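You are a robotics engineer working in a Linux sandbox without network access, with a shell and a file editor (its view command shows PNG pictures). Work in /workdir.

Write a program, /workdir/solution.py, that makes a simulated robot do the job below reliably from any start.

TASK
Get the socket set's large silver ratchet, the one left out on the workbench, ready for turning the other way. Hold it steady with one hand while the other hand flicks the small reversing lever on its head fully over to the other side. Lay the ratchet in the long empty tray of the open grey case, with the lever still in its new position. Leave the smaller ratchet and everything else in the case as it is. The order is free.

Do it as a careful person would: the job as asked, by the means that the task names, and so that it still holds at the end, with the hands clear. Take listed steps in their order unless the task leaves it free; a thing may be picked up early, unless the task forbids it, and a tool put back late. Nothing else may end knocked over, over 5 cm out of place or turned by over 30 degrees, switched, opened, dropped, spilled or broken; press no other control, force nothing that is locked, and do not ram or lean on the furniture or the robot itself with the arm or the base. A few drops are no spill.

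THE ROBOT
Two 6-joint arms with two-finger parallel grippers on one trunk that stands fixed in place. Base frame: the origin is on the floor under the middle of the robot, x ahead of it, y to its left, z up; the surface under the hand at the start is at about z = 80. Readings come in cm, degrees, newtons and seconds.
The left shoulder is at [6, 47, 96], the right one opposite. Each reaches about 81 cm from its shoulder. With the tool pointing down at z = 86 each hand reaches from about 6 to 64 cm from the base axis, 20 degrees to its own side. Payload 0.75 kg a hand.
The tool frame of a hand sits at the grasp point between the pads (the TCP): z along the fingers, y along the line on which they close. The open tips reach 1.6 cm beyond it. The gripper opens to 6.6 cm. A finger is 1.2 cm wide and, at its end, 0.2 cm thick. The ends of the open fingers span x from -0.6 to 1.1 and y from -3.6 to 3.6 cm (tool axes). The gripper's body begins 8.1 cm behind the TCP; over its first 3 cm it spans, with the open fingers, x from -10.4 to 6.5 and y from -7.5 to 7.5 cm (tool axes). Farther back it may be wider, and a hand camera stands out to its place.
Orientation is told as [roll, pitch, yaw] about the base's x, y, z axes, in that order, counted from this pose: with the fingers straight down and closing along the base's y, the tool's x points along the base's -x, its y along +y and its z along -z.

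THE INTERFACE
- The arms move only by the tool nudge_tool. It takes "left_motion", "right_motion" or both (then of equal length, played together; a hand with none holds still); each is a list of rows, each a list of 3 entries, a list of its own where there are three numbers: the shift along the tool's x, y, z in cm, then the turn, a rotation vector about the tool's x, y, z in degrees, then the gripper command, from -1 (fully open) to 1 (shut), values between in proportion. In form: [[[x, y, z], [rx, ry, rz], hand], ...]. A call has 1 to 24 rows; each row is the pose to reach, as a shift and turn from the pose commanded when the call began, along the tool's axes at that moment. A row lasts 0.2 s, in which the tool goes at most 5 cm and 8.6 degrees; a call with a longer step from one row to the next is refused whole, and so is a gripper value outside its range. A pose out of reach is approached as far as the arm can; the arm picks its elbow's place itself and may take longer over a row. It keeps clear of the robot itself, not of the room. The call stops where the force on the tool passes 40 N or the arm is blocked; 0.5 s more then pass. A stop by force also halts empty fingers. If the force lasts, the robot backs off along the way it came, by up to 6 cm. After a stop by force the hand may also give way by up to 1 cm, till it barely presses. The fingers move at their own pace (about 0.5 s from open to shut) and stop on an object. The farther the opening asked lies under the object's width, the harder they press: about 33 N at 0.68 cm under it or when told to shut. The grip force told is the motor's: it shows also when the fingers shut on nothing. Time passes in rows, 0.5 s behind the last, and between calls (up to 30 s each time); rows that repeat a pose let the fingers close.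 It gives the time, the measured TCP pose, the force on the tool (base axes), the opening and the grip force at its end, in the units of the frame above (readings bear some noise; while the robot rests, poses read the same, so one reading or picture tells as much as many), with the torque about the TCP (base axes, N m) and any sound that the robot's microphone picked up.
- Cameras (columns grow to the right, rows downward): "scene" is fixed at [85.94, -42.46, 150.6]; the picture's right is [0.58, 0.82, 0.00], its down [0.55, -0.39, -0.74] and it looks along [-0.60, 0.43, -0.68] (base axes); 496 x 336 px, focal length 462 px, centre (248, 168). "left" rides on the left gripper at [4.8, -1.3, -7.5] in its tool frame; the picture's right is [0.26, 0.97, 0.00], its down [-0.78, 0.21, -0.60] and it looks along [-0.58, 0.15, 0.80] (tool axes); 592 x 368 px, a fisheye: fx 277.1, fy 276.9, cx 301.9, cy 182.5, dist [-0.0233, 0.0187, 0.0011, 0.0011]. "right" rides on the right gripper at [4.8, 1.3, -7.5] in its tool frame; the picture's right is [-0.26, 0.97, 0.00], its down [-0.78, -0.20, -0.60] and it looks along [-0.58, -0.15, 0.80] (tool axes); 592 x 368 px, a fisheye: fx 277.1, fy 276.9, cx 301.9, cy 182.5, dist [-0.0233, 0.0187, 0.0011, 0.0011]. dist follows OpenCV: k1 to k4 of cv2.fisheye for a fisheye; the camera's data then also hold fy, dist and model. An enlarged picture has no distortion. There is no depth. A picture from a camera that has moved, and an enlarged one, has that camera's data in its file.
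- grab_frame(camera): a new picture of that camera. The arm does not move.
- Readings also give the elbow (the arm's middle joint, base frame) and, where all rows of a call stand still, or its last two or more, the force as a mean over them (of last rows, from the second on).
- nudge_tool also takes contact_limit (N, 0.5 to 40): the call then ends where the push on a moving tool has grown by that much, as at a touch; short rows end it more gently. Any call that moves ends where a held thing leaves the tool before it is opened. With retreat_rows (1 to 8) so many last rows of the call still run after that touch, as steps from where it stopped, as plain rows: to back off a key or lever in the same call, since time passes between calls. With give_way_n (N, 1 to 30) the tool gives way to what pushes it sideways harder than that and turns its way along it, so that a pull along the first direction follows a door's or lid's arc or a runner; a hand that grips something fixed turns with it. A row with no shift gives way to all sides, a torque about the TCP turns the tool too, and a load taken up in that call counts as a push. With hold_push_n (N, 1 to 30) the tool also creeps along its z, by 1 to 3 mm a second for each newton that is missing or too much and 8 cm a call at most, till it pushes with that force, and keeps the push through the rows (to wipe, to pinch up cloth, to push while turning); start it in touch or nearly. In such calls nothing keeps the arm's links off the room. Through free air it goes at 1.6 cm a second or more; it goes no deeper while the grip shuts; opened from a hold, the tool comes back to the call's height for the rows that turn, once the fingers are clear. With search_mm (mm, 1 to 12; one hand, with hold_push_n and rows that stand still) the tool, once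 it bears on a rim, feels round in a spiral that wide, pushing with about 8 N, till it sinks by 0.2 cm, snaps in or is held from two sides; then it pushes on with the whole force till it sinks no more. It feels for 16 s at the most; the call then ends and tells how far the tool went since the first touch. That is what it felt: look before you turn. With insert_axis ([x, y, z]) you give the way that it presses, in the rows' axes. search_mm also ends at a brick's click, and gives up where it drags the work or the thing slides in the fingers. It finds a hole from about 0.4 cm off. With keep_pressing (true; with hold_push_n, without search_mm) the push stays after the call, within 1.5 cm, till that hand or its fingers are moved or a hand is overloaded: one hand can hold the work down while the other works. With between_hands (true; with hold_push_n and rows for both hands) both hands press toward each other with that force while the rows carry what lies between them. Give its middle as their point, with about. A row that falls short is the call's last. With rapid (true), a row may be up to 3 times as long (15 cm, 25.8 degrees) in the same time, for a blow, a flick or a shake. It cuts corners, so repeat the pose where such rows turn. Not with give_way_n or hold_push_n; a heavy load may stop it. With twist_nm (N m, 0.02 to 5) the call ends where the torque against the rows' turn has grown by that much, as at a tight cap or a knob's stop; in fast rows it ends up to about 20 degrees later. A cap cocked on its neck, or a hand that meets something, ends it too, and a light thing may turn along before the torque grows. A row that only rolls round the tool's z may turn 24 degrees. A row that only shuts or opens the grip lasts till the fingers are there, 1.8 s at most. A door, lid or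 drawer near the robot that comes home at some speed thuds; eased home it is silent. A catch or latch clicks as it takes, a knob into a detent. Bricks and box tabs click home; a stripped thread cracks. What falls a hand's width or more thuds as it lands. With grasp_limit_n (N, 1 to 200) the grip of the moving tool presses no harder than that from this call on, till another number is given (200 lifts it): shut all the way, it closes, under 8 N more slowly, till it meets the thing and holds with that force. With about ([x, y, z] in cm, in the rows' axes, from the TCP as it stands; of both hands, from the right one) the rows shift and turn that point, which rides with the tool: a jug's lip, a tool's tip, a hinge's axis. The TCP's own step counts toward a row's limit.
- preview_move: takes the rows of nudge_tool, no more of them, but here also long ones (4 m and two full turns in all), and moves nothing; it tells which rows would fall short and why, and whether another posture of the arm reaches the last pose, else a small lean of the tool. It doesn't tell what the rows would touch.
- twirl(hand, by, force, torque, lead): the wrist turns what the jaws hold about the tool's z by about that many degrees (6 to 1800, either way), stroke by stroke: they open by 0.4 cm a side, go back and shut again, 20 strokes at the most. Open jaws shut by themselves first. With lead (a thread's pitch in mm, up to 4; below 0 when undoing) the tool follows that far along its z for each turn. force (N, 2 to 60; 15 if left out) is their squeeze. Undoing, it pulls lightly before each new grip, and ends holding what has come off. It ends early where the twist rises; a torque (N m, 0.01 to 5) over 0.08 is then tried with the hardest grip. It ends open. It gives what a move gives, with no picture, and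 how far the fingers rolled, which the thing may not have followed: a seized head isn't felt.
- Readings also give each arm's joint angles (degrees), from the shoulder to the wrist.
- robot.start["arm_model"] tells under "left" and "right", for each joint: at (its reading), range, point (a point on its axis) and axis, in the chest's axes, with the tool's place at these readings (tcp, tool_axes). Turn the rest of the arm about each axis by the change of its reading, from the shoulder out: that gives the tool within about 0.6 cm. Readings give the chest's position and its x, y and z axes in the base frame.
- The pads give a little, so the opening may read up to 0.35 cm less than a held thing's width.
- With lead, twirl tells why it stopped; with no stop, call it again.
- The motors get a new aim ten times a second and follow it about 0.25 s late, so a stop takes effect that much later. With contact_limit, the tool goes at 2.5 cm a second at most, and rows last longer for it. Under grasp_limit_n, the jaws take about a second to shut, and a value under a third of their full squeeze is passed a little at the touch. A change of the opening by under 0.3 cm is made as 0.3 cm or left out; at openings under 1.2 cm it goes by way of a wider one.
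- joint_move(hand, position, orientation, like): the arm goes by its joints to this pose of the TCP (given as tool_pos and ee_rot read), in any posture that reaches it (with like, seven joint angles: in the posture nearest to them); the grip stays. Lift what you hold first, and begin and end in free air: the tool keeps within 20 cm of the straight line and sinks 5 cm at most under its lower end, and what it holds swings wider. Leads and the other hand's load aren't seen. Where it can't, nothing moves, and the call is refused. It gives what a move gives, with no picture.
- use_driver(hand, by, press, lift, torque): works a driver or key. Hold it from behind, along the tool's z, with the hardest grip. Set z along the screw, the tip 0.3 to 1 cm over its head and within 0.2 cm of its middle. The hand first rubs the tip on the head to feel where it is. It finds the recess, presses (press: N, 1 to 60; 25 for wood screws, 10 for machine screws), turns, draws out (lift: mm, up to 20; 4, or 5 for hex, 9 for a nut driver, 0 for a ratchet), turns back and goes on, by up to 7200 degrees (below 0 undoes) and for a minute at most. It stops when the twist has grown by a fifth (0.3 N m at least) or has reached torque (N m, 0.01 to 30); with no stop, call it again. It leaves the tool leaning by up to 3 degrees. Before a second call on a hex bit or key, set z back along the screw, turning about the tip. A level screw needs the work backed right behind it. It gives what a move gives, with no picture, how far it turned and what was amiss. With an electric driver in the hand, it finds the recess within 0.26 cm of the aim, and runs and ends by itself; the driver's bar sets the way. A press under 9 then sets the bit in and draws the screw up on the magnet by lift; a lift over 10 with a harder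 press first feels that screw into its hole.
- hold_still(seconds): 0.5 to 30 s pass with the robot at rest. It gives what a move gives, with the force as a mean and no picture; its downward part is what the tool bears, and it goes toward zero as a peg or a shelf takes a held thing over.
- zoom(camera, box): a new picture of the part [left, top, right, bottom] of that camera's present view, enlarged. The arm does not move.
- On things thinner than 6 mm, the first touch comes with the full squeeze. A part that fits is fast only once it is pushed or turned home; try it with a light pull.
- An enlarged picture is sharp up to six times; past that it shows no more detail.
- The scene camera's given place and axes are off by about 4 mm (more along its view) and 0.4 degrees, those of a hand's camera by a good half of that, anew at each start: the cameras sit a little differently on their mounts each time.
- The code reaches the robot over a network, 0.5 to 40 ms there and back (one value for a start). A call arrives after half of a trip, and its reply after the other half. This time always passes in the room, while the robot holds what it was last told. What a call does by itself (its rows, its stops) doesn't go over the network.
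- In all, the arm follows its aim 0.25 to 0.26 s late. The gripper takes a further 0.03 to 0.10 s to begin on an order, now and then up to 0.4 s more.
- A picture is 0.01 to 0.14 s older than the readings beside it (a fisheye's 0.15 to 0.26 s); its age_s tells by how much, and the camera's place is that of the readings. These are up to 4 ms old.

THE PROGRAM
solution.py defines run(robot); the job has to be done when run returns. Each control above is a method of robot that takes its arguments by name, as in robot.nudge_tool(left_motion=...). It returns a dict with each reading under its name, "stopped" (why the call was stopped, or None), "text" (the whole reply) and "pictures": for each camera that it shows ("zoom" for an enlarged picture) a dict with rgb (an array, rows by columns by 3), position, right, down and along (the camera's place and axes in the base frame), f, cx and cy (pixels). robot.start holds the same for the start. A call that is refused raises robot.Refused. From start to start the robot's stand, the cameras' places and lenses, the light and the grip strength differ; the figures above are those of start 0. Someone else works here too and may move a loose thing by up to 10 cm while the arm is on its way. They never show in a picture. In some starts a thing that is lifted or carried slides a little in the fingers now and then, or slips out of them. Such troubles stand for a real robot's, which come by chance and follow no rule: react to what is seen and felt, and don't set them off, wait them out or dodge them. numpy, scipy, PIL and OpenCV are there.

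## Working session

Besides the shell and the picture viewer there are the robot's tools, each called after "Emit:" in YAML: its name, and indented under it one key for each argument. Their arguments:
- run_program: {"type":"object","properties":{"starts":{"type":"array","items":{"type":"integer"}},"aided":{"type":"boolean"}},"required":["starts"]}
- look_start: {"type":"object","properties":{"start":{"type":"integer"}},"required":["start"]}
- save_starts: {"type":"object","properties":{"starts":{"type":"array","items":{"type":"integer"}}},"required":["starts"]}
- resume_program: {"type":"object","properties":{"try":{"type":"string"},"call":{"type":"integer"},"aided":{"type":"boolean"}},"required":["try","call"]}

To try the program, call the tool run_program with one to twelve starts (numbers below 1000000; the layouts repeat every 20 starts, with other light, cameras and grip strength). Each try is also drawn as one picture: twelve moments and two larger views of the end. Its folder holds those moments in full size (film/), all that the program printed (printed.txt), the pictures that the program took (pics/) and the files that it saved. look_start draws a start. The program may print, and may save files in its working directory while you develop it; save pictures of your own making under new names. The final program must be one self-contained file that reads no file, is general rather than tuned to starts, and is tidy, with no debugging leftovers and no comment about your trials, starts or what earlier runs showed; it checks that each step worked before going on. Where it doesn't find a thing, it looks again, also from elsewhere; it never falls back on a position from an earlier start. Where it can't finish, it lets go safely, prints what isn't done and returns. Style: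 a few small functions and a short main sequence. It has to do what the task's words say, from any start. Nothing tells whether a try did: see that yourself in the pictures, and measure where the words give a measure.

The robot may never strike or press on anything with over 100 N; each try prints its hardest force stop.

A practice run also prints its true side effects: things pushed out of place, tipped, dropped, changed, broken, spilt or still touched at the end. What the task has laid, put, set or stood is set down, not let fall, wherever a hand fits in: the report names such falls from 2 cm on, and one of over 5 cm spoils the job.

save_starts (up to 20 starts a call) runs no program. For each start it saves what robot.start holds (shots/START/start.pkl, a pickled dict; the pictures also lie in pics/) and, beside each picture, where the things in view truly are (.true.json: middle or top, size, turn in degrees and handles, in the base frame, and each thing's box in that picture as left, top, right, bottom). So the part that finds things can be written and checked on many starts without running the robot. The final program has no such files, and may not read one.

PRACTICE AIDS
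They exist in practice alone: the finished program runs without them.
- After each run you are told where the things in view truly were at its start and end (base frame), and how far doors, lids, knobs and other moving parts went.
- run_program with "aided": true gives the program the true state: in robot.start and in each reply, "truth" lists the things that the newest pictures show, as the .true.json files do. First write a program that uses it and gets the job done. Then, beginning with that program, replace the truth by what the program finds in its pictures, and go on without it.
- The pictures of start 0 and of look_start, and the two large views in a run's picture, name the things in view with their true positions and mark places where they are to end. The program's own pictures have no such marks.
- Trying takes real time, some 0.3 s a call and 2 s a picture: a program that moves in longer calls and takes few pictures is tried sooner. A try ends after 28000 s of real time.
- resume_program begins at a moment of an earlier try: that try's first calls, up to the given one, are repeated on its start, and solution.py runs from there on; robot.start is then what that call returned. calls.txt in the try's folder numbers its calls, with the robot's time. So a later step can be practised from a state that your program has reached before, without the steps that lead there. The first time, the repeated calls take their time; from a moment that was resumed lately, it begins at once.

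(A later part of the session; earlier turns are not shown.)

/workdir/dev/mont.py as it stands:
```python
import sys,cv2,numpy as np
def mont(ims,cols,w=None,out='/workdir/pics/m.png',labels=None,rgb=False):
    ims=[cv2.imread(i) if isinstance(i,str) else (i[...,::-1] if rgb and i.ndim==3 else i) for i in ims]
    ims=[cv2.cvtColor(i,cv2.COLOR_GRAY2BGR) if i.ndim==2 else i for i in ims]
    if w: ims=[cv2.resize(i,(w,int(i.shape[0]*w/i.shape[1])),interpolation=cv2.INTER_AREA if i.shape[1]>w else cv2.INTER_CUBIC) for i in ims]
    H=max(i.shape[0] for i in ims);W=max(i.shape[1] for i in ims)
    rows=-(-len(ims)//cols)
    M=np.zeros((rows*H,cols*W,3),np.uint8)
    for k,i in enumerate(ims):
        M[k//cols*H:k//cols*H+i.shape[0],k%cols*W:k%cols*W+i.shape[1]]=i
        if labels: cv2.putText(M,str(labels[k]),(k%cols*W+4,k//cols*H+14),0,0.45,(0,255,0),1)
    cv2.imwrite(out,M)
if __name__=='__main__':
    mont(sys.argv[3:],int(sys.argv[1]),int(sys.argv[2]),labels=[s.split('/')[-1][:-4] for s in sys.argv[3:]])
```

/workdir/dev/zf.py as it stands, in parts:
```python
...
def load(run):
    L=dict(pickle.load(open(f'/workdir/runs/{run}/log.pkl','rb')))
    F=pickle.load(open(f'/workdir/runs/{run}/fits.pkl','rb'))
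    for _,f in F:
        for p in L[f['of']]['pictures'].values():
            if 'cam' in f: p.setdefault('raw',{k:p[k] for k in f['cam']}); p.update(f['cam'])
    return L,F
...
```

Emit:
run_program:
  starts: [100,101,102,103,104,105,106,107,108,109]

```text
start 100: the program ran to its end; ended at 154 s after 121 calls; force stops 0; side effects: none; picture: runs/023_start100/film.png
truly, at the start (base frame, cm): large ratchet middle [34.5, -14.4, 81.3], turned -80.0 degrees; large ratchet reversing lever middle [33.3, -8.5, 82.5], turned to -24.0 degrees (shut -24.0, open 24.0); case parts tray top [56.9, -10.0, 80.8], turned -90.0 degrees; quarter drive socket middle [51.4, -31.8, 82.6], turned -21.0 degrees; quarter drive socket middle [52.9, -31.8, 82.6], turned -173.0 degrees; quarter drive socket middle [54.4, -31.8, 82.6], turned 159.0 degrees; large ratchet release button middle [33.0, -6.1, 82.6], slid to -0.0 (shut 0.0, open 0.2); quarter drive socket middle [55.9, -31.8, 82.6], turned -12.0 degrees; quarter drive socket middle [57.5, -31.8, 82.6], turned 81.0 degrees; quarter drive socket middle [59.2, -31.8, 82.6], turned 153.0 degrees; quarter drive socket middle [61.0, -31.8, 82.6], turned 87.0 degrees; quarter drive socket middle [62.9, -31.8, 82.6], turned -115.0 degrees; quarter drive socket middle [51.4, 12.0, 82.6], turned 98.0 degrees; quarter drive socket middle [65.0, -31.8, 82.6], turned 6.0 degrees; quarter drive socket middle [52.8, 12.0, 82.6], turned -9.0 degrees; steel parts dish middle [57.0, -53.0, 82.1], turned -90.0 degrees
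truly, at the end (base frame, cm): large ratchet middle [56.9, -15.6, 82.1], turned -88.0 degrees; large ratchet reversing lever middle [56.8, -9.6, 83.3], turned to 24.0 degrees (shut -24.0, open 24.0); case parts tray top [56.9, -10.0, 80.8], turned -90.0 degrees; quarter drive socket middle [51.4, -31.8, 82.6], turned -21.0 degrees; quarter drive socket middle [52.9, -31.8, 82.6], turned -173.0 degrees; quarter drive socket middle [54.4, -31.8, 82.6], turned 159.0 degrees; quarter drive socket middle [51.4, 12.0, 82.6], turned 98.0 degrees; quarter drive socket middle [52.8, 12.0, 82.6], turned -9.0 degrees; quarter drive socket middle [55.9, -31.8, 82.6], turned -12.0 degrees; flange nut middle [56.0, 18.2, 82.3], turned -90.0 degrees; quarter drive socket middle [54.2, 12.0, 82.6], turned 36.0 degrees; quarter drive socket middle [57.5, -31.8, 82.6], turned 81.0 degrees; quarter drive socket middle [55.7, 12.0, 82.6], turned -105.0 degrees; quarter drive socket middle [59.2, -31.8, 82.6], turned 153.0 degrees; quarter drive socket middle [57.3, 12.0, 82.6], turned 90.0 degrees; large ratchet release button middle [56.6, -7.2, 83.4], slid to -0.0 (shut 0.0, open 0.2)
truly, parts that move: large ratchet reversing lever turns from -24 (shut) to 24 (open) degrees: -24 at the start, -24 to 24 on the way, 24 at the end; large ratchet release button slides from 0 (shut) to 2 (open) mm: -0 at the start, -0 to -0 on the way, -0 at the end; small ratchet reversing lever turns from -24 (shut) to 24 (open) degrees: -24 at the start, -24 to -24 on the way, -24 at the end; small ratchet release button slides from 0 (shut) to 2 (open) mm: -0 at the start, -0 to -0 on the way, -0 at the end
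Done: the lever is reversed and the ratchet lies in the tray.

start 101: the program ran to its end; ended at 197 s after 168 calls; force stops 0; side effects: none; picture: runs/023_start101/film.png
truly, at the start (base frame, cm): large ratchet middle [44.5, -19.4, 81.3], turned -80.0 degrees; large ratchet reversing lever middle [43.3, -13.5, 82.5], turned to -24.0 degrees (shut -24.0, open 24.0); case parts tray top [66.9, -15.0, 80.8], turned -90.0 degrees; quarter drive socket middle [61.4, -36.8, 82.6], turned -21.0 degrees; large ratchet release button middle [43.0, -11.1, 82.6], slid to -0.0 (shut 0.0, open 0.2); quarter drive socket middle [62.9, -36.8, 82.6], turned -173.0 degrees; quarter drive socket middle [64.4, -36.8, 82.6], turned 159.0 degrees; quarter drive socket middle [65.9, -36.8, 82.6], turned -12.0 degrees; quarter drive socket middle [67.5, -36.8, 82.6], turned 81.0 degrees; quarter drive socket middle [69.2, -36.8, 82.6], turned 153.0 degrees; quarter drive socket middle [71.0, -36.8, 82.6], turned 87.0 degrees; quarter drive socket middle [61.4, 7.0, 82.6], turned 98.0 degrees; quarter drive socket middle [72.9, -36.8, 82.6], turned -115.0 degrees; quarter drive socket middle [62.8, 7.0, 82.6], turned -9.0 degrees; bench parts drawer middle [46.7, 7.2, 67.6], slid to 0.0 (shut 0.0, open 33.0); quarter drive socket middle [64.2, 7.0, 82.6], turned 36.0 degrees
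truly, at the end (base frame, cm): large ratchet middle [67.1, -20.6, 82.1], turned -89.0 degrees; large ratchet reversing lever middle [67.1, -14.6, 83.3], turned to 24.0 degrees (shut -24.0, open 24.0); case parts tray top [66.9, -15.0, 80.8], turned -90.0 degrees; quarter drive socket middle [61.4, -36.8, 82.6], turned -21.0 degrees; quarter drive socket middle [62.9, -36.8, 82.6], turned -173.0 degrees; bench parts drawer middle [46.7, 7.2, 67.6], slid to 0.0 (shut 0.0, open 33.0); quarter drive socket middle [64.4, -36.8, 82.6], turned 159.0 degrees; quarter drive socket middle [61.4, 7.0, 82.6], turned 98.0 degrees
truly, parts that move: large ratchet reversing lever turns from -24 (shut) to 24 (open) degrees: -24 at the start, -24 to 24 on the way, 24 at the end; large ratchet release button slides from 0 (shut) to 2 (open) mm: -0 at the start, -0 to -0 on the way, -0 at the end; bench parts drawer slides from 0 (shut) to 330 (open) mm: 0 at the start, 0 to 0 on the way, 0 at the end; bench tool drawer slides from 0 (shut) to 330 (open) mm: 0 at the start, 0 to 0 on the way, 0 at the end; small ratchet reversing lever turns from -24 (shut) to 24 (open) degrees: -24 at the start, -24 to -24 on the way, -24 at the end
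Done: the lever is reversed and the ratchet lies in the tray.

start 102: the program ran to its end; ended at 160 s after 129 calls; force stops 0; side effects: none; picture: runs/023_start102/film.png
truly, at the start (base frame, cm): large ratchet middle [39.5, -4.4, 81.3], turned -80.0 degrees; large ratchet reversing lever middle [38.3, 1.5, 82.5], turned to -24.0 degrees (shut -24.0, open 24.0); case parts tray top [61.9, 0.0, 80.8], turned -90.0 degrees; quarter drive socket middle [56.4, -21.8, 82.6], turned -21.0 degrees; quarter drive socket middle [57.9, -21.8, 82.6], turned -173.0 degrees; quarter drive socket middle [59.4, -21.8, 82.6], turned 159.0 degrees; quarter drive socket middle [60.9, -21.8, 82.6], turned -12.0 degrees; quarter drive socket middle [62.5, -21.8, 82.6], turned 81.0 degrees; quarter drive socket middle [64.2, -21.8, 82.6], turned 153.0 degrees; quarter drive socket middle [66.0, -21.8, 82.6], turned 87.0 degrees; large ratchet release button middle [38.0, 3.8, 82.6], slid to -0.0 (shut 0.0, open 0.2); quarter drive socket middle [67.9, -21.8, 82.6], turned -115.0 degrees; quarter drive socket middle [70.0, -21.8, 82.6], turned 6.0 degrees; steel parts dish middle [62.0, -43.0, 82.1], turned -90.0 degrees; three-eighths drive socket middle [74.0, -21.8, 82.5], turned 120.0 degrees; nylon pouch middle [73.3, -10.6, 82.8]
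truly, at the end (base frame, cm): large ratchet middle [61.4, -5.6, 82.1], turned -89.0 degrees; large ratchet reversing lever middle [61.3, 0.4, 83.3], turned to 24.0 degrees (shut -24.0, open 24.0); case parts tray top [61.9, 0.0, 80.8], turned -90.0 degrees; quarter drive socket middle [56.4, 22.0, 82.6], turned 98.0 degrees; quarter drive socket middle [56.4, -21.8, 82.6], turned -21.0 degrees; quarter drive socket middle [57.8, 22.0, 82.6], turned -9.0 degrees; quarter drive socket middle [57.9, -21.8, 82.6], turned -173.0 degrees; quarter drive socket middle [59.2, 22.0, 82.6], turned 36.0 degrees; quarter drive socket middle [59.4, -21.8, 82.6], turned 159.0 degrees; quarter drive socket middle [60.7, 22.0, 82.6], turned -105.0 degrees; flange nut middle [61.0, 28.2, 82.3], turned -90.0 degrees; quarter drive socket middle [60.9, -21.8, 82.6], turned -12.0 degrees; quarter drive socket middle [62.3, 22.0, 82.6], turned 90.0 degrees; quarter drive socket middle [62.5, -21.8, 82.6], turned 81.0 degrees; quarter drive socket middle [64.1, 22.0, 82.6], turned 88.0 degrees; quarter drive socket middle [64.2, -21.8, 82.6], turned 153.0 degrees
truly, parts that move: large ratchet reversing lever turns from -24 (shut) to 24 (open) degrees: -24 at the start, -24 to 24 on the way, 24 at the end; large ratchet release button slides from 0 (shut) to 2 (open) mm: -0 at the start, -0 to -0 on the way, -0 at the end; small ratchet reversing lever turns from -24 (shut) to 24 (open) degrees: -24 at the start, -24 to -24 on the way, -24 at the end
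Done: the lever is reversed and the ratchet lies in the tray.

start 103: the program ran to its end; ended at 154 s after 117 calls; force stops 0; side effects: none; picture: runs/023_start103/film.png
truly, at the start (base frame, cm): large ratchet middle [34.5, -9.4, 81.3], turned -80.0 degrees; large ratchet reversing lever middle [33.3, -3.5, 82.5], turned to -24.0 degrees (shut -24.0, open 24.0); case parts tray top [56.9, -5.0, 80.8], turned -90.0 degrees; large ratchet release button middle [33.0, -1.2, 82.6], slid to -0.0 (shut 0.0, open 0.2); quarter drive socket middle [51.4, 17.0, 82.6], turned 98.0 degrees; quarter drive socket middle [52.8, 17.0, 82.6], turned -9.0 degrees; quarter drive socket middle [54.2, 17.0, 82.6], turned 36.0 degrees; quarter drive socket middle [51.4, -26.8, 82.6], turned -21.0 degrees; quarter drive socket middle [55.7, 17.0, 82.6], turned -105.0 degrees; quarter drive socket middle [52.9, -26.8, 82.6], turned -173.0 degrees; quarter drive socket middle [57.4, 17.0, 82.6], turned 90.0 degrees; quarter drive socket middle [54.4, -26.8, 82.6], turned 159.0 degrees; quarter drive socket middle [59.1, 17.0, 82.6], turned 88.0 degrees; flange nut middle [56.0, 23.2, 82.3], turned -90.0 degrees; quarter drive socket middle [55.9, -26.8, 82.6], turned -12.0 degrees; wide stud washer middle [56.0, 23.2, 81.9], turned -90.0 degrees
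truly, at the end (base frame, cm): large ratchet middle [56.6, -10.5, 82.1], turned -90.0 degrees; large ratchet reversing lever middle [56.7, -4.4, 83.3], turned to 24.0 degrees (shut -24.0, open 24.0); case parts tray top [56.9, -5.0, 80.8], turned -90.0 degrees; quarter drive socket middle [51.4, -26.8, 82.6], turned -21.0 degrees; quarter drive socket middle [51.4, 17.0, 82.6], turned 98.0 degrees; quarter drive socket middle [52.9, -26.8, 82.6], turned -173.0 degrees; quarter drive socket middle [52.8, 17.0, 82.6], turned -9.0 degrees; quarter drive socket middle [54.4, -26.8, 82.6], turned 159.0 degrees; quarter drive socket middle [54.2, 17.0, 82.6], turned 36.0 degrees; quarter drive socket middle [55.9, -26.8, 82.6], turned -12.0 degrees; flange nut middle [56.0, 23.2, 82.3], turned -90.0 degrees; wide stud washer middle [56.0, 23.2, 81.9], turned -90.0 degrees; quarter drive socket middle [55.7, 17.0, 82.6], turned -105.0 degrees; quarter drive socket middle [57.5, -26.8, 82.6], turned 81.0 degrees; quarter drive socket middle [57.4, 17.0, 82.6], turned 90.0 degrees; quarter drive socket middle [59.2, -26.8, 82.6], turned 153.0 degrees
truly, parts that move: large ratchet reversing lever turns from -24 (shut) to 24 (open) degrees: -24 at the start, -24 to 24 on the way, 24 at the end; large ratchet release button slides from 0 (shut) to 2 (open) mm: -0 at the start, -0 to -0 on the way, -0 at the end; small ratchet reversing lever turns from -24 (shut) to 24 (open) degrees: -24 at the start, -24 to -24 on the way, -24 at the end
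Done: the lever is reversed and the ratchet lies in the tray.

start 104: the program ran to its end; ended at 163 s after 132 calls; force stops 0; side effects: none; picture: runs/023_start104/film.png
truly, at the start (base frame, cm): large ratchet middle [39.5, -9.4, 81.3], turned -80.0 degrees; large ratchet reversing lever middle [38.3, -3.5, 82.5], turned to -24.0 degrees (shut -24.0, open 24.0); case parts tray top [61.9, -5.0, 80.8], turned -90.0 degrees; large ratchet release button middle [38.0, -1.1, 82.6], slid to -0.0 (shut 0.0, open 0.2); quarter drive socket middle [56.4, 17.0, 82.6], turned 98.0 degrees; quarter drive socket middle [57.8, 17.0, 82.6], turned -9.0 degrees; quarter drive socket middle [59.2, 17.0, 82.6], turned 36.0 degrees; quarter drive socket middle [60.7, 17.0, 82.6], turned -105.0 degrees; bench parts drawer middle [41.7, 17.2, 67.6], slid to 0.0 (shut 0.0, open 33.0); quarter drive socket middle [62.3, 17.0, 82.6], turned 90.0 degrees; flange nut middle [61.0, 23.2, 82.3], turned -90.0 degrees; wide stud washer middle [61.0, 23.2, 81.9], turned -90.0 degrees; quarter drive socket middle [64.1, 17.0, 82.6], turned 88.0 degrees; quarter drive socket middle [66.0, 17.0, 82.6], turned 89.0 degrees; quarter drive socket middle [67.9, 17.0, 82.6], turned -42.0 degrees; quarter drive socket middle [56.4, -26.8, 82.6], turned -21.0 degrees
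truly, at the end (base frame, cm): large ratchet middle [62.4, -10.6, 82.1], turned -90.0 degrees; large ratchet reversing lever middle [62.5, -4.5, 83.3], turned to 24.0 degrees (shut -24.0, open 24.0); case parts tray top [61.9, -5.0, 80.8], turned -90.0 degrees; quarter drive socket middle [56.4, -26.8, 82.6], turned -21.0 degrees; quarter drive socket middle [56.4, 17.0, 82.6], turned 98.0 degrees; quarter drive socket middle [57.9, -26.8, 82.6], turned -173.0 degrees; quarter drive socket middle [57.8, 17.0, 82.6], turned -9.0 degrees; quarter drive socket middle [59.4, -26.8, 82.6], turned 159.0 degrees; quarter drive socket middle [59.2, 17.0, 82.6], turned 36.0 degrees; quarter drive socket middle [60.9, -26.8, 82.6], turned -12.0 degrees; flange nut middle [61.0, 23.2, 82.3], turned -90.0 degrees; wide stud washer middle [61.0, 23.2, 81.9], turned -90.0 degrees; quarter drive socket middle [60.7, 17.0, 82.6], turned -105.0 degrees; quarter drive socket middle [62.5, -26.8, 82.6], turned 81.0 degrees; quarter drive socket middle [62.3, 17.0, 82.6], turned 90.0 degrees; quarter drive socket middle [64.2, -26.8, 82.6], turned 153.0 degrees
truly, parts that move: large ratchet reversing lever turns from -24 (shut) to 24 (open) degrees: -24 at the start, -24 to 24 on the way, 24 at the end; large ratchet release button slides from 0 (shut) to 2 (open) mm: -0 at the start, -0 to -0 on the way, -0 at the end; bench parts drawer slides from 0 (shut) to 330 (open) mm: 0 at the start, 0 to 0 on the way, 0 at the end; small ratchet reversing lever turns from -24 (shut) to 24 (open) degrees: -24 at the start, -24 to -24 on the way, -24 at the end
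Done: the lever is reversed and the ratchet lies in the tray.

start 105: the program ran to its end; ended at 160 s after 133 calls; force stops 0; side effects: none; picture: runs/023_start105/film.png
truly, at the start (base frame, cm): large ratchet middle [34.5, -14.4, 81.3], turned -80.0 degrees; large ratchet reversing lever middle [33.3, -8.5, 82.5], turned to -24.0 degrees (shut -24.0, open 24.0); case parts tray top [56.9, -10.0, 80.8], turned -90.0 degrees; large ratchet release button middle [33.0, -6.2, 82.6], slid to -0.0 (shut 0.0, open 0.2); quarter drive socket middle [51.4, 12.0, 82.6], turned 98.0 degrees; quarter drive socket middle [52.8, 12.0, 82.6], turned -9.0 degrees; quarter drive socket middle [54.2, 12.0, 82.6], turned 36.0 degrees; quarter drive socket middle [55.7, 12.0, 82.6], turned -105.0 degrees; quarter drive socket middle [57.4, 12.0, 82.6], turned 90.0 degrees; flange nut middle [56.0, 18.2, 82.3], turned -90.0 degrees; wide stud washer middle [56.0, 18.2, 81.9], turned -90.0 degrees; quarter drive socket middle [59.1, 12.0, 82.6], turned 88.0 degrees; quarter drive socket middle [51.4, -31.8, 82.6], turned -21.0 degrees; quarter drive socket middle [52.9, -31.8, 82.6], turned -173.0 degrees; quarter drive socket middle [61.0, 12.0, 82.6], turned 89.0 degrees; quarter drive socket middle [54.4, -31.8, 82.6], turned 159.0 degrees
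truly, at the end (base frame, cm): large ratchet middle [57.1, -15.8, 82.1], turned -91.0 degrees; large ratchet reversing lever middle [57.3, -9.8, 83.3], turned to 24.0 degrees (shut -24.0, open 24.0); case parts tray top [56.9, -10.0, 80.8], turned -90.0 degrees; quarter drive socket middle [51.4, -31.8, 82.6], turned -21.0 degrees; quarter drive socket middle [52.9, -31.8, 82.6], turned -173.0 degrees; quarter drive socket middle [51.4, 12.0, 82.6], turned 98.0 degrees; quarter drive socket middle [54.4, -31.8, 82.6], turned 159.0 degrees; quarter drive socket middle [52.8, 12.0, 82.6], turned -9.0 degrees; quarter drive socket middle [55.9, -31.8, 82.6], turned -12.0 degrees; flange nut middle [56.0, 18.2, 82.3], turned -90.0 degrees; wide stud washer middle [56.0, 18.2, 81.9], turned -90.0 degrees; quarter drive socket middle [54.2, 12.0, 82.6], turned 36.0 degrees; quarter drive socket middle [57.5, -31.8, 82.6], turned 81.0 degrees; quarter drive socket middle [55.7, 12.0, 82.6], turned -105.0 degrees; quarter drive socket middle [57.4, 12.0, 82.6], turned 90.0 degrees; quarter drive socket middle [59.1, 12.0, 82.6], turned 88.0 degrees
truly, parts that move: large ratchet reversing lever turns from -24 (shut) to 24 (open) degrees: -24 at the start, -24 to 24 on the way, 24 at the end; large ratchet release button slides from 0 (shut) to 2 (open) mm: -0 at the start, -0 to -0 on the way, -0 at the end; small ratchet reversing lever turns from -24 (shut) to 24 (open) degrees: -24 at the start, -24 to -24 on the way, -24 at the end; small ratchet release button slides from 0 (shut) to 2 (open) mm: -0 at the start, -0 to -0 on the way, -0 at the end
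Done: the lever is reversed and the ratchet lies in the tray.

start 106: the program ran to its end; ended at 209 s after 179 calls; force stops 0; side effects: none; picture: runs/023_start106/film.png
truly, at the start (base frame, cm): large ratchet middle [44.5, -19.4, 81.3], turned -80.0 degrees; large ratchet reversing lever middle [43.3, -13.5, 82.5], turned to -24.0 degrees (shut -24.0, open 24.0); case parts tray top [66.9, -15.0, 80.8], turned -90.0 degrees; large ratchet release button middle [43.0, -11.1, 82.6], slid to -0.0 (shut 0.0, open 0.2); quarter drive socket middle [61.4, 7.0, 82.6], turned 98.0 degrees; quarter drive socket middle [62.8, 7.0, 82.6], turned -9.0 degrees; quarter drive socket middle [64.2, 7.0, 82.6], turned 36.0 degrees; quarter drive socket middle [65.7, 7.0, 82.6], turned -105.0 degrees; quarter drive socket middle [67.3, 7.0, 82.6], turned 90.0 degrees; flange nut middle [66.0, 13.2, 82.3], turned -90.0 degrees; quarter drive socket middle [61.4, -36.8, 82.6], turned -21.0 degrees; quarter drive socket middle [62.9, -36.8, 82.6], turned -173.0 degrees; quarter drive socket middle [69.1, 7.0, 82.6], turned 88.0 degrees; quarter drive socket middle [64.4, -36.8, 82.6], turned 159.0 degrees; quarter drive socket middle [71.0, 7.0, 82.6], turned 89.0 degrees; quarter drive socket middle [65.9, -36.8, 82.6], turned -12.0 degrees
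truly, at the end (base frame, cm): large ratchet middle [67.0, -20.8, 82.1], turned -90.0 degrees; large ratchet reversing lever middle [67.1, -14.8, 83.3], turned to 24.0 degrees (shut -24.0, open 24.0); case parts tray top [66.9, -15.0, 80.8], turned -90.0 degrees; quarter drive socket middle [61.4, -36.8, 82.6], turned -21.0 degrees; quarter drive socket middle [62.9, -36.8, 82.6], turned -173.0 degrees; bench parts drawer middle [46.7, 7.2, 67.6], slid to 0.0 (shut 0.0, open 33.0); quarter drive socket middle [64.4, -36.8, 82.6], turned 159.0 degrees; quarter drive socket middle [61.4, 7.0, 82.6], turned 98.0 degrees
truly, parts that move: large ratchet reversing lever turns from -24 (shut) to 24 (open) degrees: -24 at the start, -24 to 24 on the way, 24 at the end; large ratchet release button slides from 0 (shut) to 2 (open) mm: -0 at the start, -0 to -0 on the way, -0 at the end; small ratchet reversing lever turns from -24 (shut) to 24 (open) degrees: -24 at the start, -24 to -24 on the way, -24 at the end; small ratchet release button slides from 0 (shut) to 2 (open) mm: -0 at the start, -0 to -0 on the way, -0 at the end; bench parts drawer slides from 0 (shut) to 330 (open) mm: 0 at the start, 0 to 0 on the way, 0 at the end
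Done: the lever is reversed and the ratchet lies in the tray.

start 107: the program ran to its end; ended at 369 s after 256 calls; force stops 0; side effects: none; picture: runs/023_start107/film.png
truly, at the start (base frame, cm): large ratchet middle [39.5, -4.4, 81.3], turned -80.0 degrees; large ratchet reversing lever middle [38.3, 1.5, 82.5], turned to -24.0 degrees (shut -24.0, open 24.0); case parts tray top [61.9, 0.0, 80.8], turned -90.0 degrees; large ratchet release button middle [38.0, 3.8, 82.6], slid to -0.0 (shut 0.0, open 0.2); quarter drive socket middle [56.4, 22.0, 82.6], turned 98.0 degrees; quarter drive socket middle [56.4, -21.8, 82.6], turned -21.0 degrees; quarter drive socket middle [57.8, 22.0, 82.6], turned -9.0 degrees; quarter drive socket middle [57.9, -21.8, 82.6], turned -173.0 degrees; quarter drive socket middle [59.2, 22.0, 82.6], turned 36.0 degrees; quarter drive socket middle [59.4, -21.8, 82.6], turned 159.0 degrees; quarter drive socket middle [60.7, 22.0, 82.6], turned -105.0 degrees; quarter drive socket middle [60.9, -21.8, 82.6], turned -12.0 degrees; quarter drive socket middle [62.4, 22.0, 82.6], turned 90.0 degrees; quarter drive socket middle [62.5, -21.8, 82.6], turned 81.0 degrees; flange nut middle [61.0, 28.2, 82.3], turned -90.0 degrees; quarter drive socket middle [64.1, 22.0, 82.6], turned 88.0 degrees
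truly, at the end (base frame, cm): large ratchet middle [39.1, -5.2, 81.2], turned -84.0 degrees; large ratchet reversing lever middle [39.1, 0.9, 81.9], turned to 24.0 degrees (shut -24.0, open 24.0); case parts tray top [61.9, 0.0, 80.8], turned -90.0 degrees; large ratchet release button middle [38.7, 3.2, 82.1], slid to -0.0 (shut 0.0, open 0.2); large ratchet square drive middle [37.5, 3.1, 80.9], turned to -0.3 degrees (shut 0.0, open 360.0); quarter drive socket middle [56.4, -21.8, 82.6], turned -21.0 degrees; quarter drive socket middle [56.4, 22.0, 82.6], turned 98.0 degrees; quarter drive socket middle [57.8, 22.0, 82.6], turned -9.0 degrees; quarter drive socket middle [57.9, -21.8, 82.6], turned -173.0 degrees; quarter drive socket middle [59.2, 22.0, 82.6], turned 36.0 degrees; quarter drive socket middle [59.4, -21.8, 82.6], turned 159.0 degrees; quarter drive socket middle [60.7, 22.0, 82.6], turned -105.0 degrees; quarter drive socket middle [60.9, -21.8, 82.6], turned -12.0 degrees; flange nut middle [61.0, 28.2, 82.3], turned -90.0 degrees; quarter drive socket middle [62.4, 22.0, 82.6], turned 90.0 degrees; quarter drive socket middle [62.5, -21.8, 82.6], turned 81.0 degrees
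truly, parts that move: large ratchet reversing lever turns from -24 (shut) to 24 (open) degrees: -24 at the start, -24 to 24 on the way, 24 at the end; large ratchet release button slides from 0 (shut) to 2 (open) mm: -0 at the start, -0 to -0 on the way, -0 at the end; small ratchet reversing lever turns from -24 (shut) to 24 (open) degrees: -24 at the start, -24 to -24 on the way, -24 at the end; large ratchet square drive turns from 0 (shut) to 360 (open) degrees: -0.3 at the start, -0.3 to -0.3 on the way, -0.3 at the end; bench parts drawer slides from 0 (shut) to 330 (open) mm: 0 at the start, 0 to 0 on the way, 0 at the end; small ratchet release button slides from 0 (shut) to 2 (open) mm: -0 at the start, -0 to -0 on the way, -0 at the end
A step failed: the ratchet has slipped out of the hand
A step failed: the ratchet has slipped out of the hand
As the ratchet lies now, the lever cannot be made out; it was over when last seen.
A step failed: the right hand does not get to its place
A step failed: the tray is nowhere to be seen
As the ratchet lies now, the lever is out of sight; it was over when last seen.
A step failed: the ratchet has been moved
A step failed: the ratchet has been moved
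A step failed: the ratchet has been moved
A step failed: the ratchet is not where it was seen
Not done: the lever and the tray.

start 108: the program ran to its end; ended at 162 s after 136 calls; force stops 0; side effects: none; picture: runs/023_start108/film.png
truly, at the start (base frame, cm): large ratchet middle [34.5, -9.4, 81.3], turned -80.0 degrees; large ratchet reversing lever middle [33.3, -3.5, 82.5], turned to -24.0 degrees (shut -24.0, open 24.0); case parts tray top [56.9, -5.0, 80.8], turned -90.0 degrees; large ratchet release button middle [33.0, -1.2, 82.6], slid to -0.0 (shut 0.0, open 0.2); quarter drive socket middle [51.4, 17.0, 82.6], turned 98.0 degrees; quarter drive socket middle [52.8, 17.0, 82.6], turned -9.0 degrees; quarter drive socket middle [54.2, 17.0, 82.6], turned 36.0 degrees; quarter drive socket middle [55.7, 17.0, 82.6], turned -105.0 degrees; quarter drive socket middle [57.4, 17.0, 82.6], turned 90.0 degrees; flange nut middle [56.0, 23.2, 82.3], turned -90.0 degrees; quarter drive socket middle [59.1, 17.0, 82.6], turned 88.0 degrees; wide stud washer middle [56.0, 23.2, 81.9], turned -90.0 degrees; quarter drive socket middle [51.4, -26.8, 82.6], turned -21.0 degrees; quarter drive socket middle [61.0, 17.0, 82.6], turned 89.0 degrees; quarter drive socket middle [52.9, -26.8, 82.6], turned -173.0 degrees; quarter drive socket middle [54.4, -26.8, 82.6], turned 159.0 degrees
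truly, at the end (base frame, cm): large ratchet middle [57.0, -10.6, 82.1], turned -91.0 degrees; large ratchet reversing lever middle [57.2, -4.6, 83.3], turned to 24.0 degrees (shut -24.0, open 24.0); case parts tray top [56.9, -5.0, 80.8], turned -90.0 degrees; quarter drive socket middle [51.4, -26.8, 82.6], turned -21.0 degrees; quarter drive socket middle [52.9, -26.8, 82.6], turned -173.0 degrees; quarter drive socket middle [51.4, 17.0, 82.6], turned 98.0 degrees; quarter drive socket middle [54.4, -26.8, 82.6], turned 159.0 degrees; quarter drive socket middle [52.8, 17.0, 82.6], turned -9.0 degrees; quarter drive socket middle [55.9, -26.8, 82.6], turned -12.0 degrees; quarter drive socket middle [54.2, 17.0, 82.6], turned 36.0 degrees; flange nut middle [56.0, 23.2, 82.3], turned -90.0 degrees; wide stud washer middle [56.0, 23.2, 81.9], turned -90.0 degrees; quarter drive socket middle [55.7, 17.0, 82.6], turned -105.0 degrees; quarter drive socket middle [57.5, -26.8, 82.6], turned 81.0 degrees; quarter drive socket middle [57.4, 17.0, 82.6], turned 90.0 degrees; quarter drive socket middle [59.2, -26.8, 82.6], turned 153.0 degrees
truly, parts that move: large ratchet reversing lever turns from -24 (shut) to 24 (open) degrees: -24 at the start, -24 to 24 on the way, 24 at the end; large ratchet release button slides from 0 (shut) to 2 (open) mm: -0 at the start, -0 to -0 on the way, -0 at the end; small ratchet reversing lever turns from -24 (shut) to 24 (open) degrees: -24 at the start, -24 to -24 on the way, -24 at the end
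Done: the lever is reversed and the ratchet lies in the tray.

start 109: the program ran to its end; ended at 184 s after 154 calls; force stops 0; side effects: none; picture: runs/023_start109/film.png
truly, at the start (base frame, cm): large ratchet middle [39.5, -9.4, 81.3], turned -80.0 degrees; large ratchet reversing lever middle [38.3, -3.5, 82.5], turned to -24.0 degrees (shut -24.0, open 24.0); case parts tray top [61.9, -5.0, 80.8], turned -90.0 degrees; large ratchet release button middle [38.0, -1.2, 82.6], slid to -0.0 (shut 0.0, open 0.2); quarter drive socket middle [56.4, 17.0, 82.6], turned 98.0 degrees; quarter drive socket middle [57.8, 17.0, 82.6], turned -9.0 degrees; quarter drive socket middle [59.2, 17.0, 82.6], turned 36.0 degrees; quarter drive socket middle [60.7, 17.0, 82.6], turned -105.0 degrees; quarter drive socket middle [62.4, 17.0, 82.6], turned 90.0 degrees; flange nut middle [61.0, 23.2, 82.3], turned -90.0 degrees; wide stud washer middle [61.0, 23.2, 81.9], turned -90.0 degrees; quarter drive socket middle [64.1, 17.0, 82.6], turned 88.0 degrees; quarter drive socket middle [66.0, 17.0, 82.6], turned 89.0 degrees; quarter drive socket middle [56.4, -26.8, 82.6], turned -21.0 degrees; quarter drive socket middle [57.9, -26.8, 82.6], turned -173.0 degrees; quarter drive socket middle [67.9, 17.0, 82.6], turned -42.0 degrees
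truly, at the end (base frame, cm): large ratchet middle [61.9, -10.8, 82.1], turned -89.0 degrees; large ratchet reversing lever middle [62.0, -4.8, 83.3], turned to 24.0 degrees (shut -24.0, open 24.0); case parts tray top [61.9, -5.0, 80.8], turned -90.0 degrees; quarter drive socket middle [56.4, -26.8, 82.6], turned -21.0 degrees; quarter drive socket middle [56.4, 17.0, 82.6], turned 98.0 degrees; quarter drive socket middle [57.9, -26.8, 82.6], turned -173.0 degrees; quarter drive socket middle [57.8, 17.0, 82.6], turned -9.0 degrees; quarter drive socket middle [59.4, -26.8, 82.6], turned 159.0 degrees; quarter drive socket middle [59.2, 17.0, 82.6], turned 36.0 degrees; flange nut middle [61.0, 23.2, 82.3], turned -90.0 degrees; wide stud washer middle [61.0, 23.2, 81.9], turned -90.0 degrees; quarter drive socket middle [60.9, -26.8, 82.6], turned -12.0 degrees; quarter drive socket middle [60.7, 17.0, 82.6], turned -105.0 degrees; quarter drive socket middle [62.5, -26.8, 82.6], turned 81.0 degrees; quarter drive socket middle [62.4, 17.0, 82.6], turned 90.0 degrees; quarter drive socket middle [64.2, -26.8, 82.6], turned 153.0 degrees
truly, parts that move: large ratchet reversing lever turns from -24 (shut) to 24 (open) degrees: -24 at the start, -24 to 24 on the way, 24 at the end; large ratchet release button slides from 0 (shut) to 2 (open) mm: -0 at the start, -0 to -0 on the way, -0 at the end
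Done: the lever is reversed and the ratchet lies in the tray.
```

View /workdir/runs/023_start107/film.png

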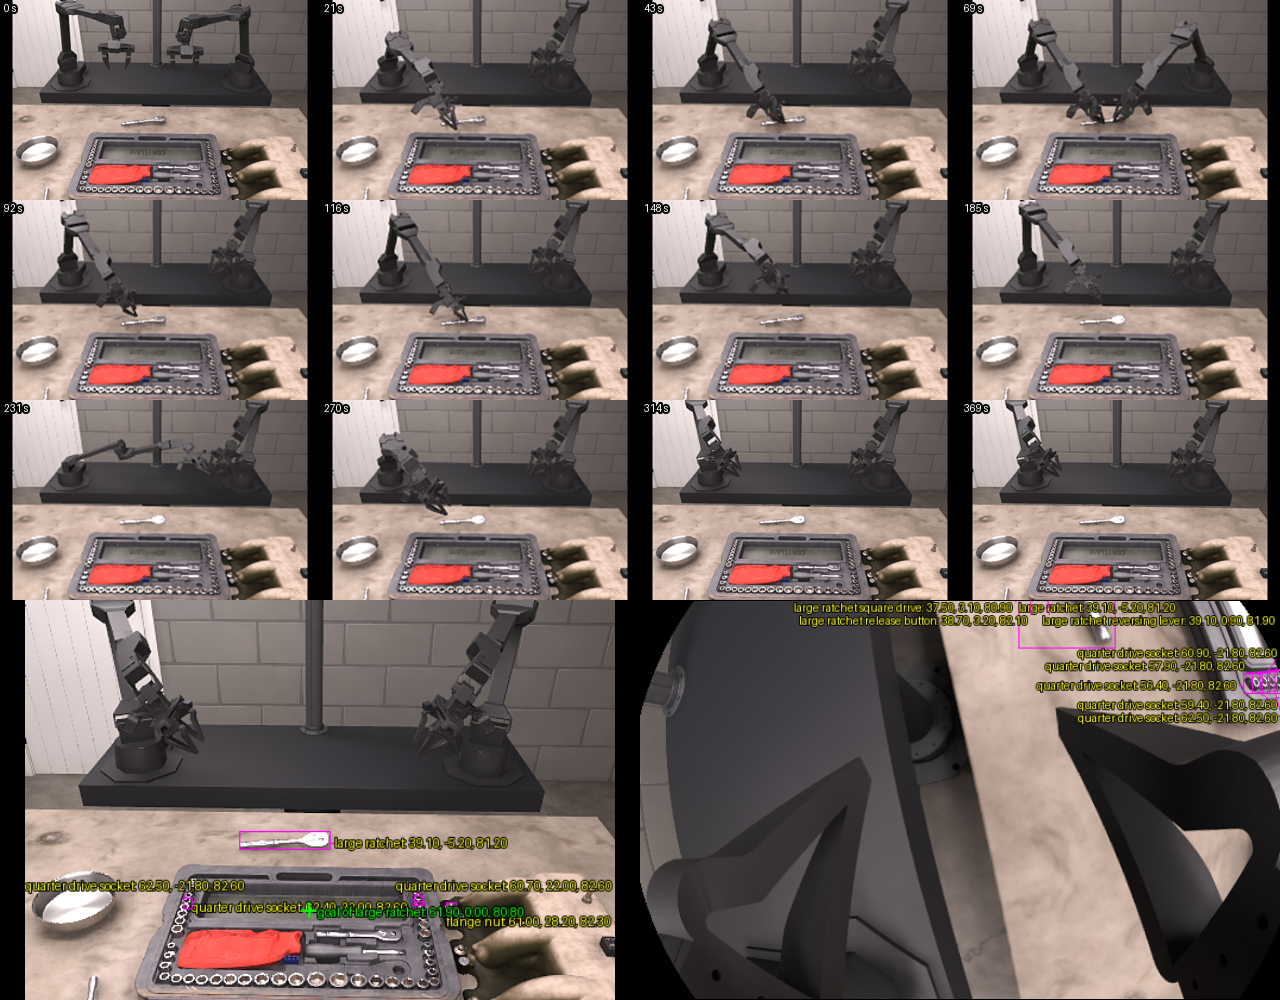

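```bash
cd /workdir/runs/023_start107; ls pics | tr '\n' ' '; echo; wc -l calls.txt; sed -n '1,3p;100,104p' calls.txt | cut -c1-260
```

```text
000_left.json 000_left.png 000_right.json 000_right.png 000_scene.json 000_scene.png 009_scene.json 009_scene.png 012_right.json 012_right.png 014_right.json 014_right.png 015_zoom.json 015_zoom.png 018_right.json 018_right.png 020_right.json 020_right.png 040_right.json 040_right.png 044_zoom.json 044_zoom.png 046_zoom.json 046_zoom.png 048_zoom.json 048_zoom.png 051_zoom.json 051_zoom.png 060_zoom.json 060_zoom.png 077_zoom.json 077_zoom.png 088_right.json 088_right.png 089_zoom.json 089_zoom.png 092_right.json 092_right.png 094_right.json 094_right.png 097_right.json 097_right.png 099_right.json 099_right.png 121_right.json 121_right.png 134_scene.json 134_scene.png 136_right.json 136_right.png 139_right.json 139_right.png 140_zoom.json 140_zoom.png 142_right.json 142_right.png 144_right.json 144_right.png 147_right.json 147_right.png 149_right.json 149_right.png 169_right.json 169_right.png 181_scene.json 181_scene.png 183_right.json 183_right.png 187_right.json 187_right.png 188_zoom.json 188_zoom.png 191_right.json 191_right.png 195_right.json 195_right.png 208_scene.json 208_scene.png 214_right.json 214_right.png 217_right.json 217_right.png 219_right.json 219_right.png 224_scene.json 224_scene.png 227_right.json 227_right.png 229_right.json 229_right.png 232_right.json 232_right.png 233_zoom.json 233_zoom.png 235_right.json 235_right.png 237_right.json 237_right.png 239_right.json 239_right.png 245_scene.json 245_scene.png 248_right.json 248_right.png 250_right.json 250_right.png 253_right.json 253_right.png 254_zoom.json 254_zoom.png 256_right.json 256_right.png 261_scene.json 261_scene.png 264_right.json 264_right.png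 266_right.json 266_right.png 268_right.json 268_right.png 269_zoom.json 269_zoom.png 272_right.json 272_right.png 277_scene.json 277_scene.png 280_right.json 280_right.png 282_right.json 282_right.png 284_right.json 284_right.png 285_zoom.json 285_zoom.png 288_right.json 288_right.png 
256 calls.txt
1 5.4 s nudge_tool
2 6.9 s nudge_tool
3 8.1 s nudge_tool
100 123.8 s nudge_tool
101 123.8 s grab_frame
102 126.1 s nudge_tool
103 127.0 s nudge_tool
104 128.8 s nudge_tool
```

```bash
cd /workdir/runs/023_start107; python - <<'E'
import json,glob,numpy as np
np.set_printoptions(precision=2,suppress=True)
for f in sorted(glob.glob('pics/*right.json')):
    n=int(f[5:8])
    if n>=85:
        j=json.load(open(f)); print(n,np.array(j['position']),np.array(j['along']),np.array(j['right']))
print(j.keys())
E
sed -n '150,200p' calls.txt | awk '{printf "%s:%s:%s ", $1,$2,substr($4,1,4)}'; cd pics; python /workdir/dev/mont.py 4 390 139_right.png 140_zoom.png 169_right.png 183_right.png 187_right.png 188_zoom.png 191_right.png 195_right.png 208_scene.png 214_right.png 227_right.png 229_right.png 232_right.png 233_zoom.png 237_right.png 239_right.png
```

```text
88 [ 40.8   -1.55 105.48] [-0.16 -0.09 -0.98] [ 0.98 -0.14 -0.15]
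92 [ 55.93  -6.11 103.2 ] [ 0.17 -0.06 -0.98] [ 0.94 -0.28  0.18]
94 [ 31.64  -2.91 104.28] [ 0.19 -0.01 -0.98] [ 0.97 -0.15  0.19]
97 [ 34.01  -5.73 100.13] [ 0.18 -0.01 -0.98] [ 0.97 -0.17  0.18]
99 [36.08 -5.26 94.39] [ 0.18 -0.03 -0.98] [ 0.97 -0.18  0.18]
121 [38.17 -4.95 90.98] [ 0.18 -0.01 -0.98] [ 0.96 -0.19  0.18]
136 [ 57.38  -7.15 102.61] [ 0.15 -0.04 -0.99] [ 0.94 -0.29  0.15]
139 [ 41.15  -3.11 104.65] [-0.18 -0.09 -0.98] [ 0.98 -0.04 -0.18]
142 [ 55.98  -6.52 103.48] [ 0.15 -0.03 -0.99] [ 0.95 -0.28  0.15]
144 [ 31.17  -4.06 104.57] [ 0.18 -0.   -0.98] [ 0.98 -0.11  0.18]
147 [ 33.04  -6.42 100.08] [ 0.18  0.   -0.98] [ 0.98 -0.13  0.17]
149 [35.38 -6.22 94.94] [ 0.17 -0.01 -0.99] [ 0.97 -0.15  0.17]
169 [37.26 -5.43 91.09] [ 0.17  0.   -0.98] [ 0.97 -0.15  0.17]
183 [ 57.48  -7.23 102.57] [ 0.14 -0.03 -0.99] [ 0.95 -0.28  0.15]
187 [ 19.93  23.47 103.36] [ 0.28  0.29 -0.92] [ 0.95 -0.24  0.21]
191 [ 56.33  -6.94 103.51] [ 0.16 -0.03 -0.99] [ 0.94 -0.29  0.16]
195 [ 14.33  23.96 103.7 ] [ 0.24  0.21 -0.95] [ 0.96 -0.21  0.2 ]
214 [ 44.17 -14.8  112.76] [-0.22 -0.01 -0.97] [ 0.94 -0.28 -0.21]
217 [ 43.13  -0.55 114.72] [-0.18 -0.01 -0.98] [ 0.94 -0.29 -0.17]
219 [ 44.21 -28.92 112.78] [-0.22  0.01 -0.98] [ 0.94 -0.28 -0.21]
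227 [ 57.87  -7.48 102.61] [ 0.15 -0.03 -0.99] [ 0.95 -0.29  0.15]
229 [ 29.65   3.29 105.51] [-0.21  0.01 -0.98] [ 0.95 -0.25 -0.2 ]
232 [ 59.18 -11.25 109.61] [-0.14  0.09 -0.99] [ 0.93 -0.33 -0.17]
235 [ 56.39  -5.46 101.98] [ 0.13 -0.02 -0.99] [ 0.96 -0.27  0.13]
237 [ 60.1  -18.57 106.67] [ 0.17  0.05 -0.98] [ 0.98 -0.06  0.17]
239 [ 60.5   -6.56 103.19] [ 0.22 -0.01 -0.98] [ 0.94 -0.26  0.22]
248 [ 57.79  -7.49 102.67] [ 0.15 -0.03 -0.99] [ 0.95 -0.29  0.15]
250 [ 29.59   3.2  105.7 ] [-0.21  0.01 -0.98] [ 0.95 -0.25 -0.2 ]
253 [ 59.51 -11.29 109.7 ] [-0.14  0.1  -0.99] [ 0.93 -0.33 -0.17]
256 [ 62.65 -20.67 102.85] [ 0.19  0.08 -0.98] [ 0.98 -0.07  0.18]
264 [ 57.81  -7.7  102.58] [ 0.15 -0.01 -0.99] [ 0.95 -0.28  0.14]
266 [ 29.67   1.64 105.64] [-0.21  0.01 -0.98] [ 0.95 -0.25 -0.21]
268 [ 59.47 -11.34 109.78] [-0.15  0.1  -0.98] [ 0.93 -0.33 -0.17]
272 [ 62.58 -20.69 103.16] [ 0.19  0.09 -0.98] [ 0.98 -0.06  0.18]
280 [ 57.75  -7.74 102.78] [ 0.15  0.01 -0.99] [ 0.95 -0.27  0.14]
282 [ 29.58   2.79 105.36] [-0.22  0.01 -0.98] [ 0.94 -0.25 -0.21]
284 [ 59.5  -11.52 109.72] [-0.15  0.1  -0.98] [ 0.93 -0.33 -0.18]
288 [ 63.28 -23.64 103.15] [ 0.19  0.09 -0.98] [ 0.98 -0.06  0.18]
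dict_keys(['position', 'right', 'down', 'along', 'f', 'cx', 'cy', 'fy', 'dist', 'model', 'age_s'])
150:187.9:nudg 151:189.3:nudg 152:192.2:nudg 153:193.4:nudg 154:193.4:grab 155:198.5:nudg 156:198.6:grab 157:204.2:nudg 158:205.6:nudg 159:205.6:grab 160:205.8:zoom 161:211.4:nudg 162:212.7:nudg 163:212.8:grab 164:218.3:nudg 165:220.0:nudg 166:220.0:grab 167:221.0:nudg 168:221.7:nudg 169:222.7:nudg 170:223.7:nudg 171:224.7:nudg 172:225.8:nudg 173:226.8:nudg 174:227.8:nudg 175:228.8:nudg 176:229.8:nudg 177:230.9:nudg 178:231.0:grab 179:232.4:nudg 180:233.3:nudg 181:234.5:nudg 182:239.9:nudg 183:242.4:nudg 184:242.5:grab 185:245.1:nudg 186:245.1:grab 187:249.0:nudg 188:249.0:grab 189:250.3:nudg 190:251.4:nudg 191:254.0:nudg 192:255.1:nudg 193:255.2:grab 194:260.3:nudg 195:261.4:nudg 196:261.5:grab 197:265.9:nudg 198:266.0:grab 199:270.5:nudg 200:270.5:grab 
```

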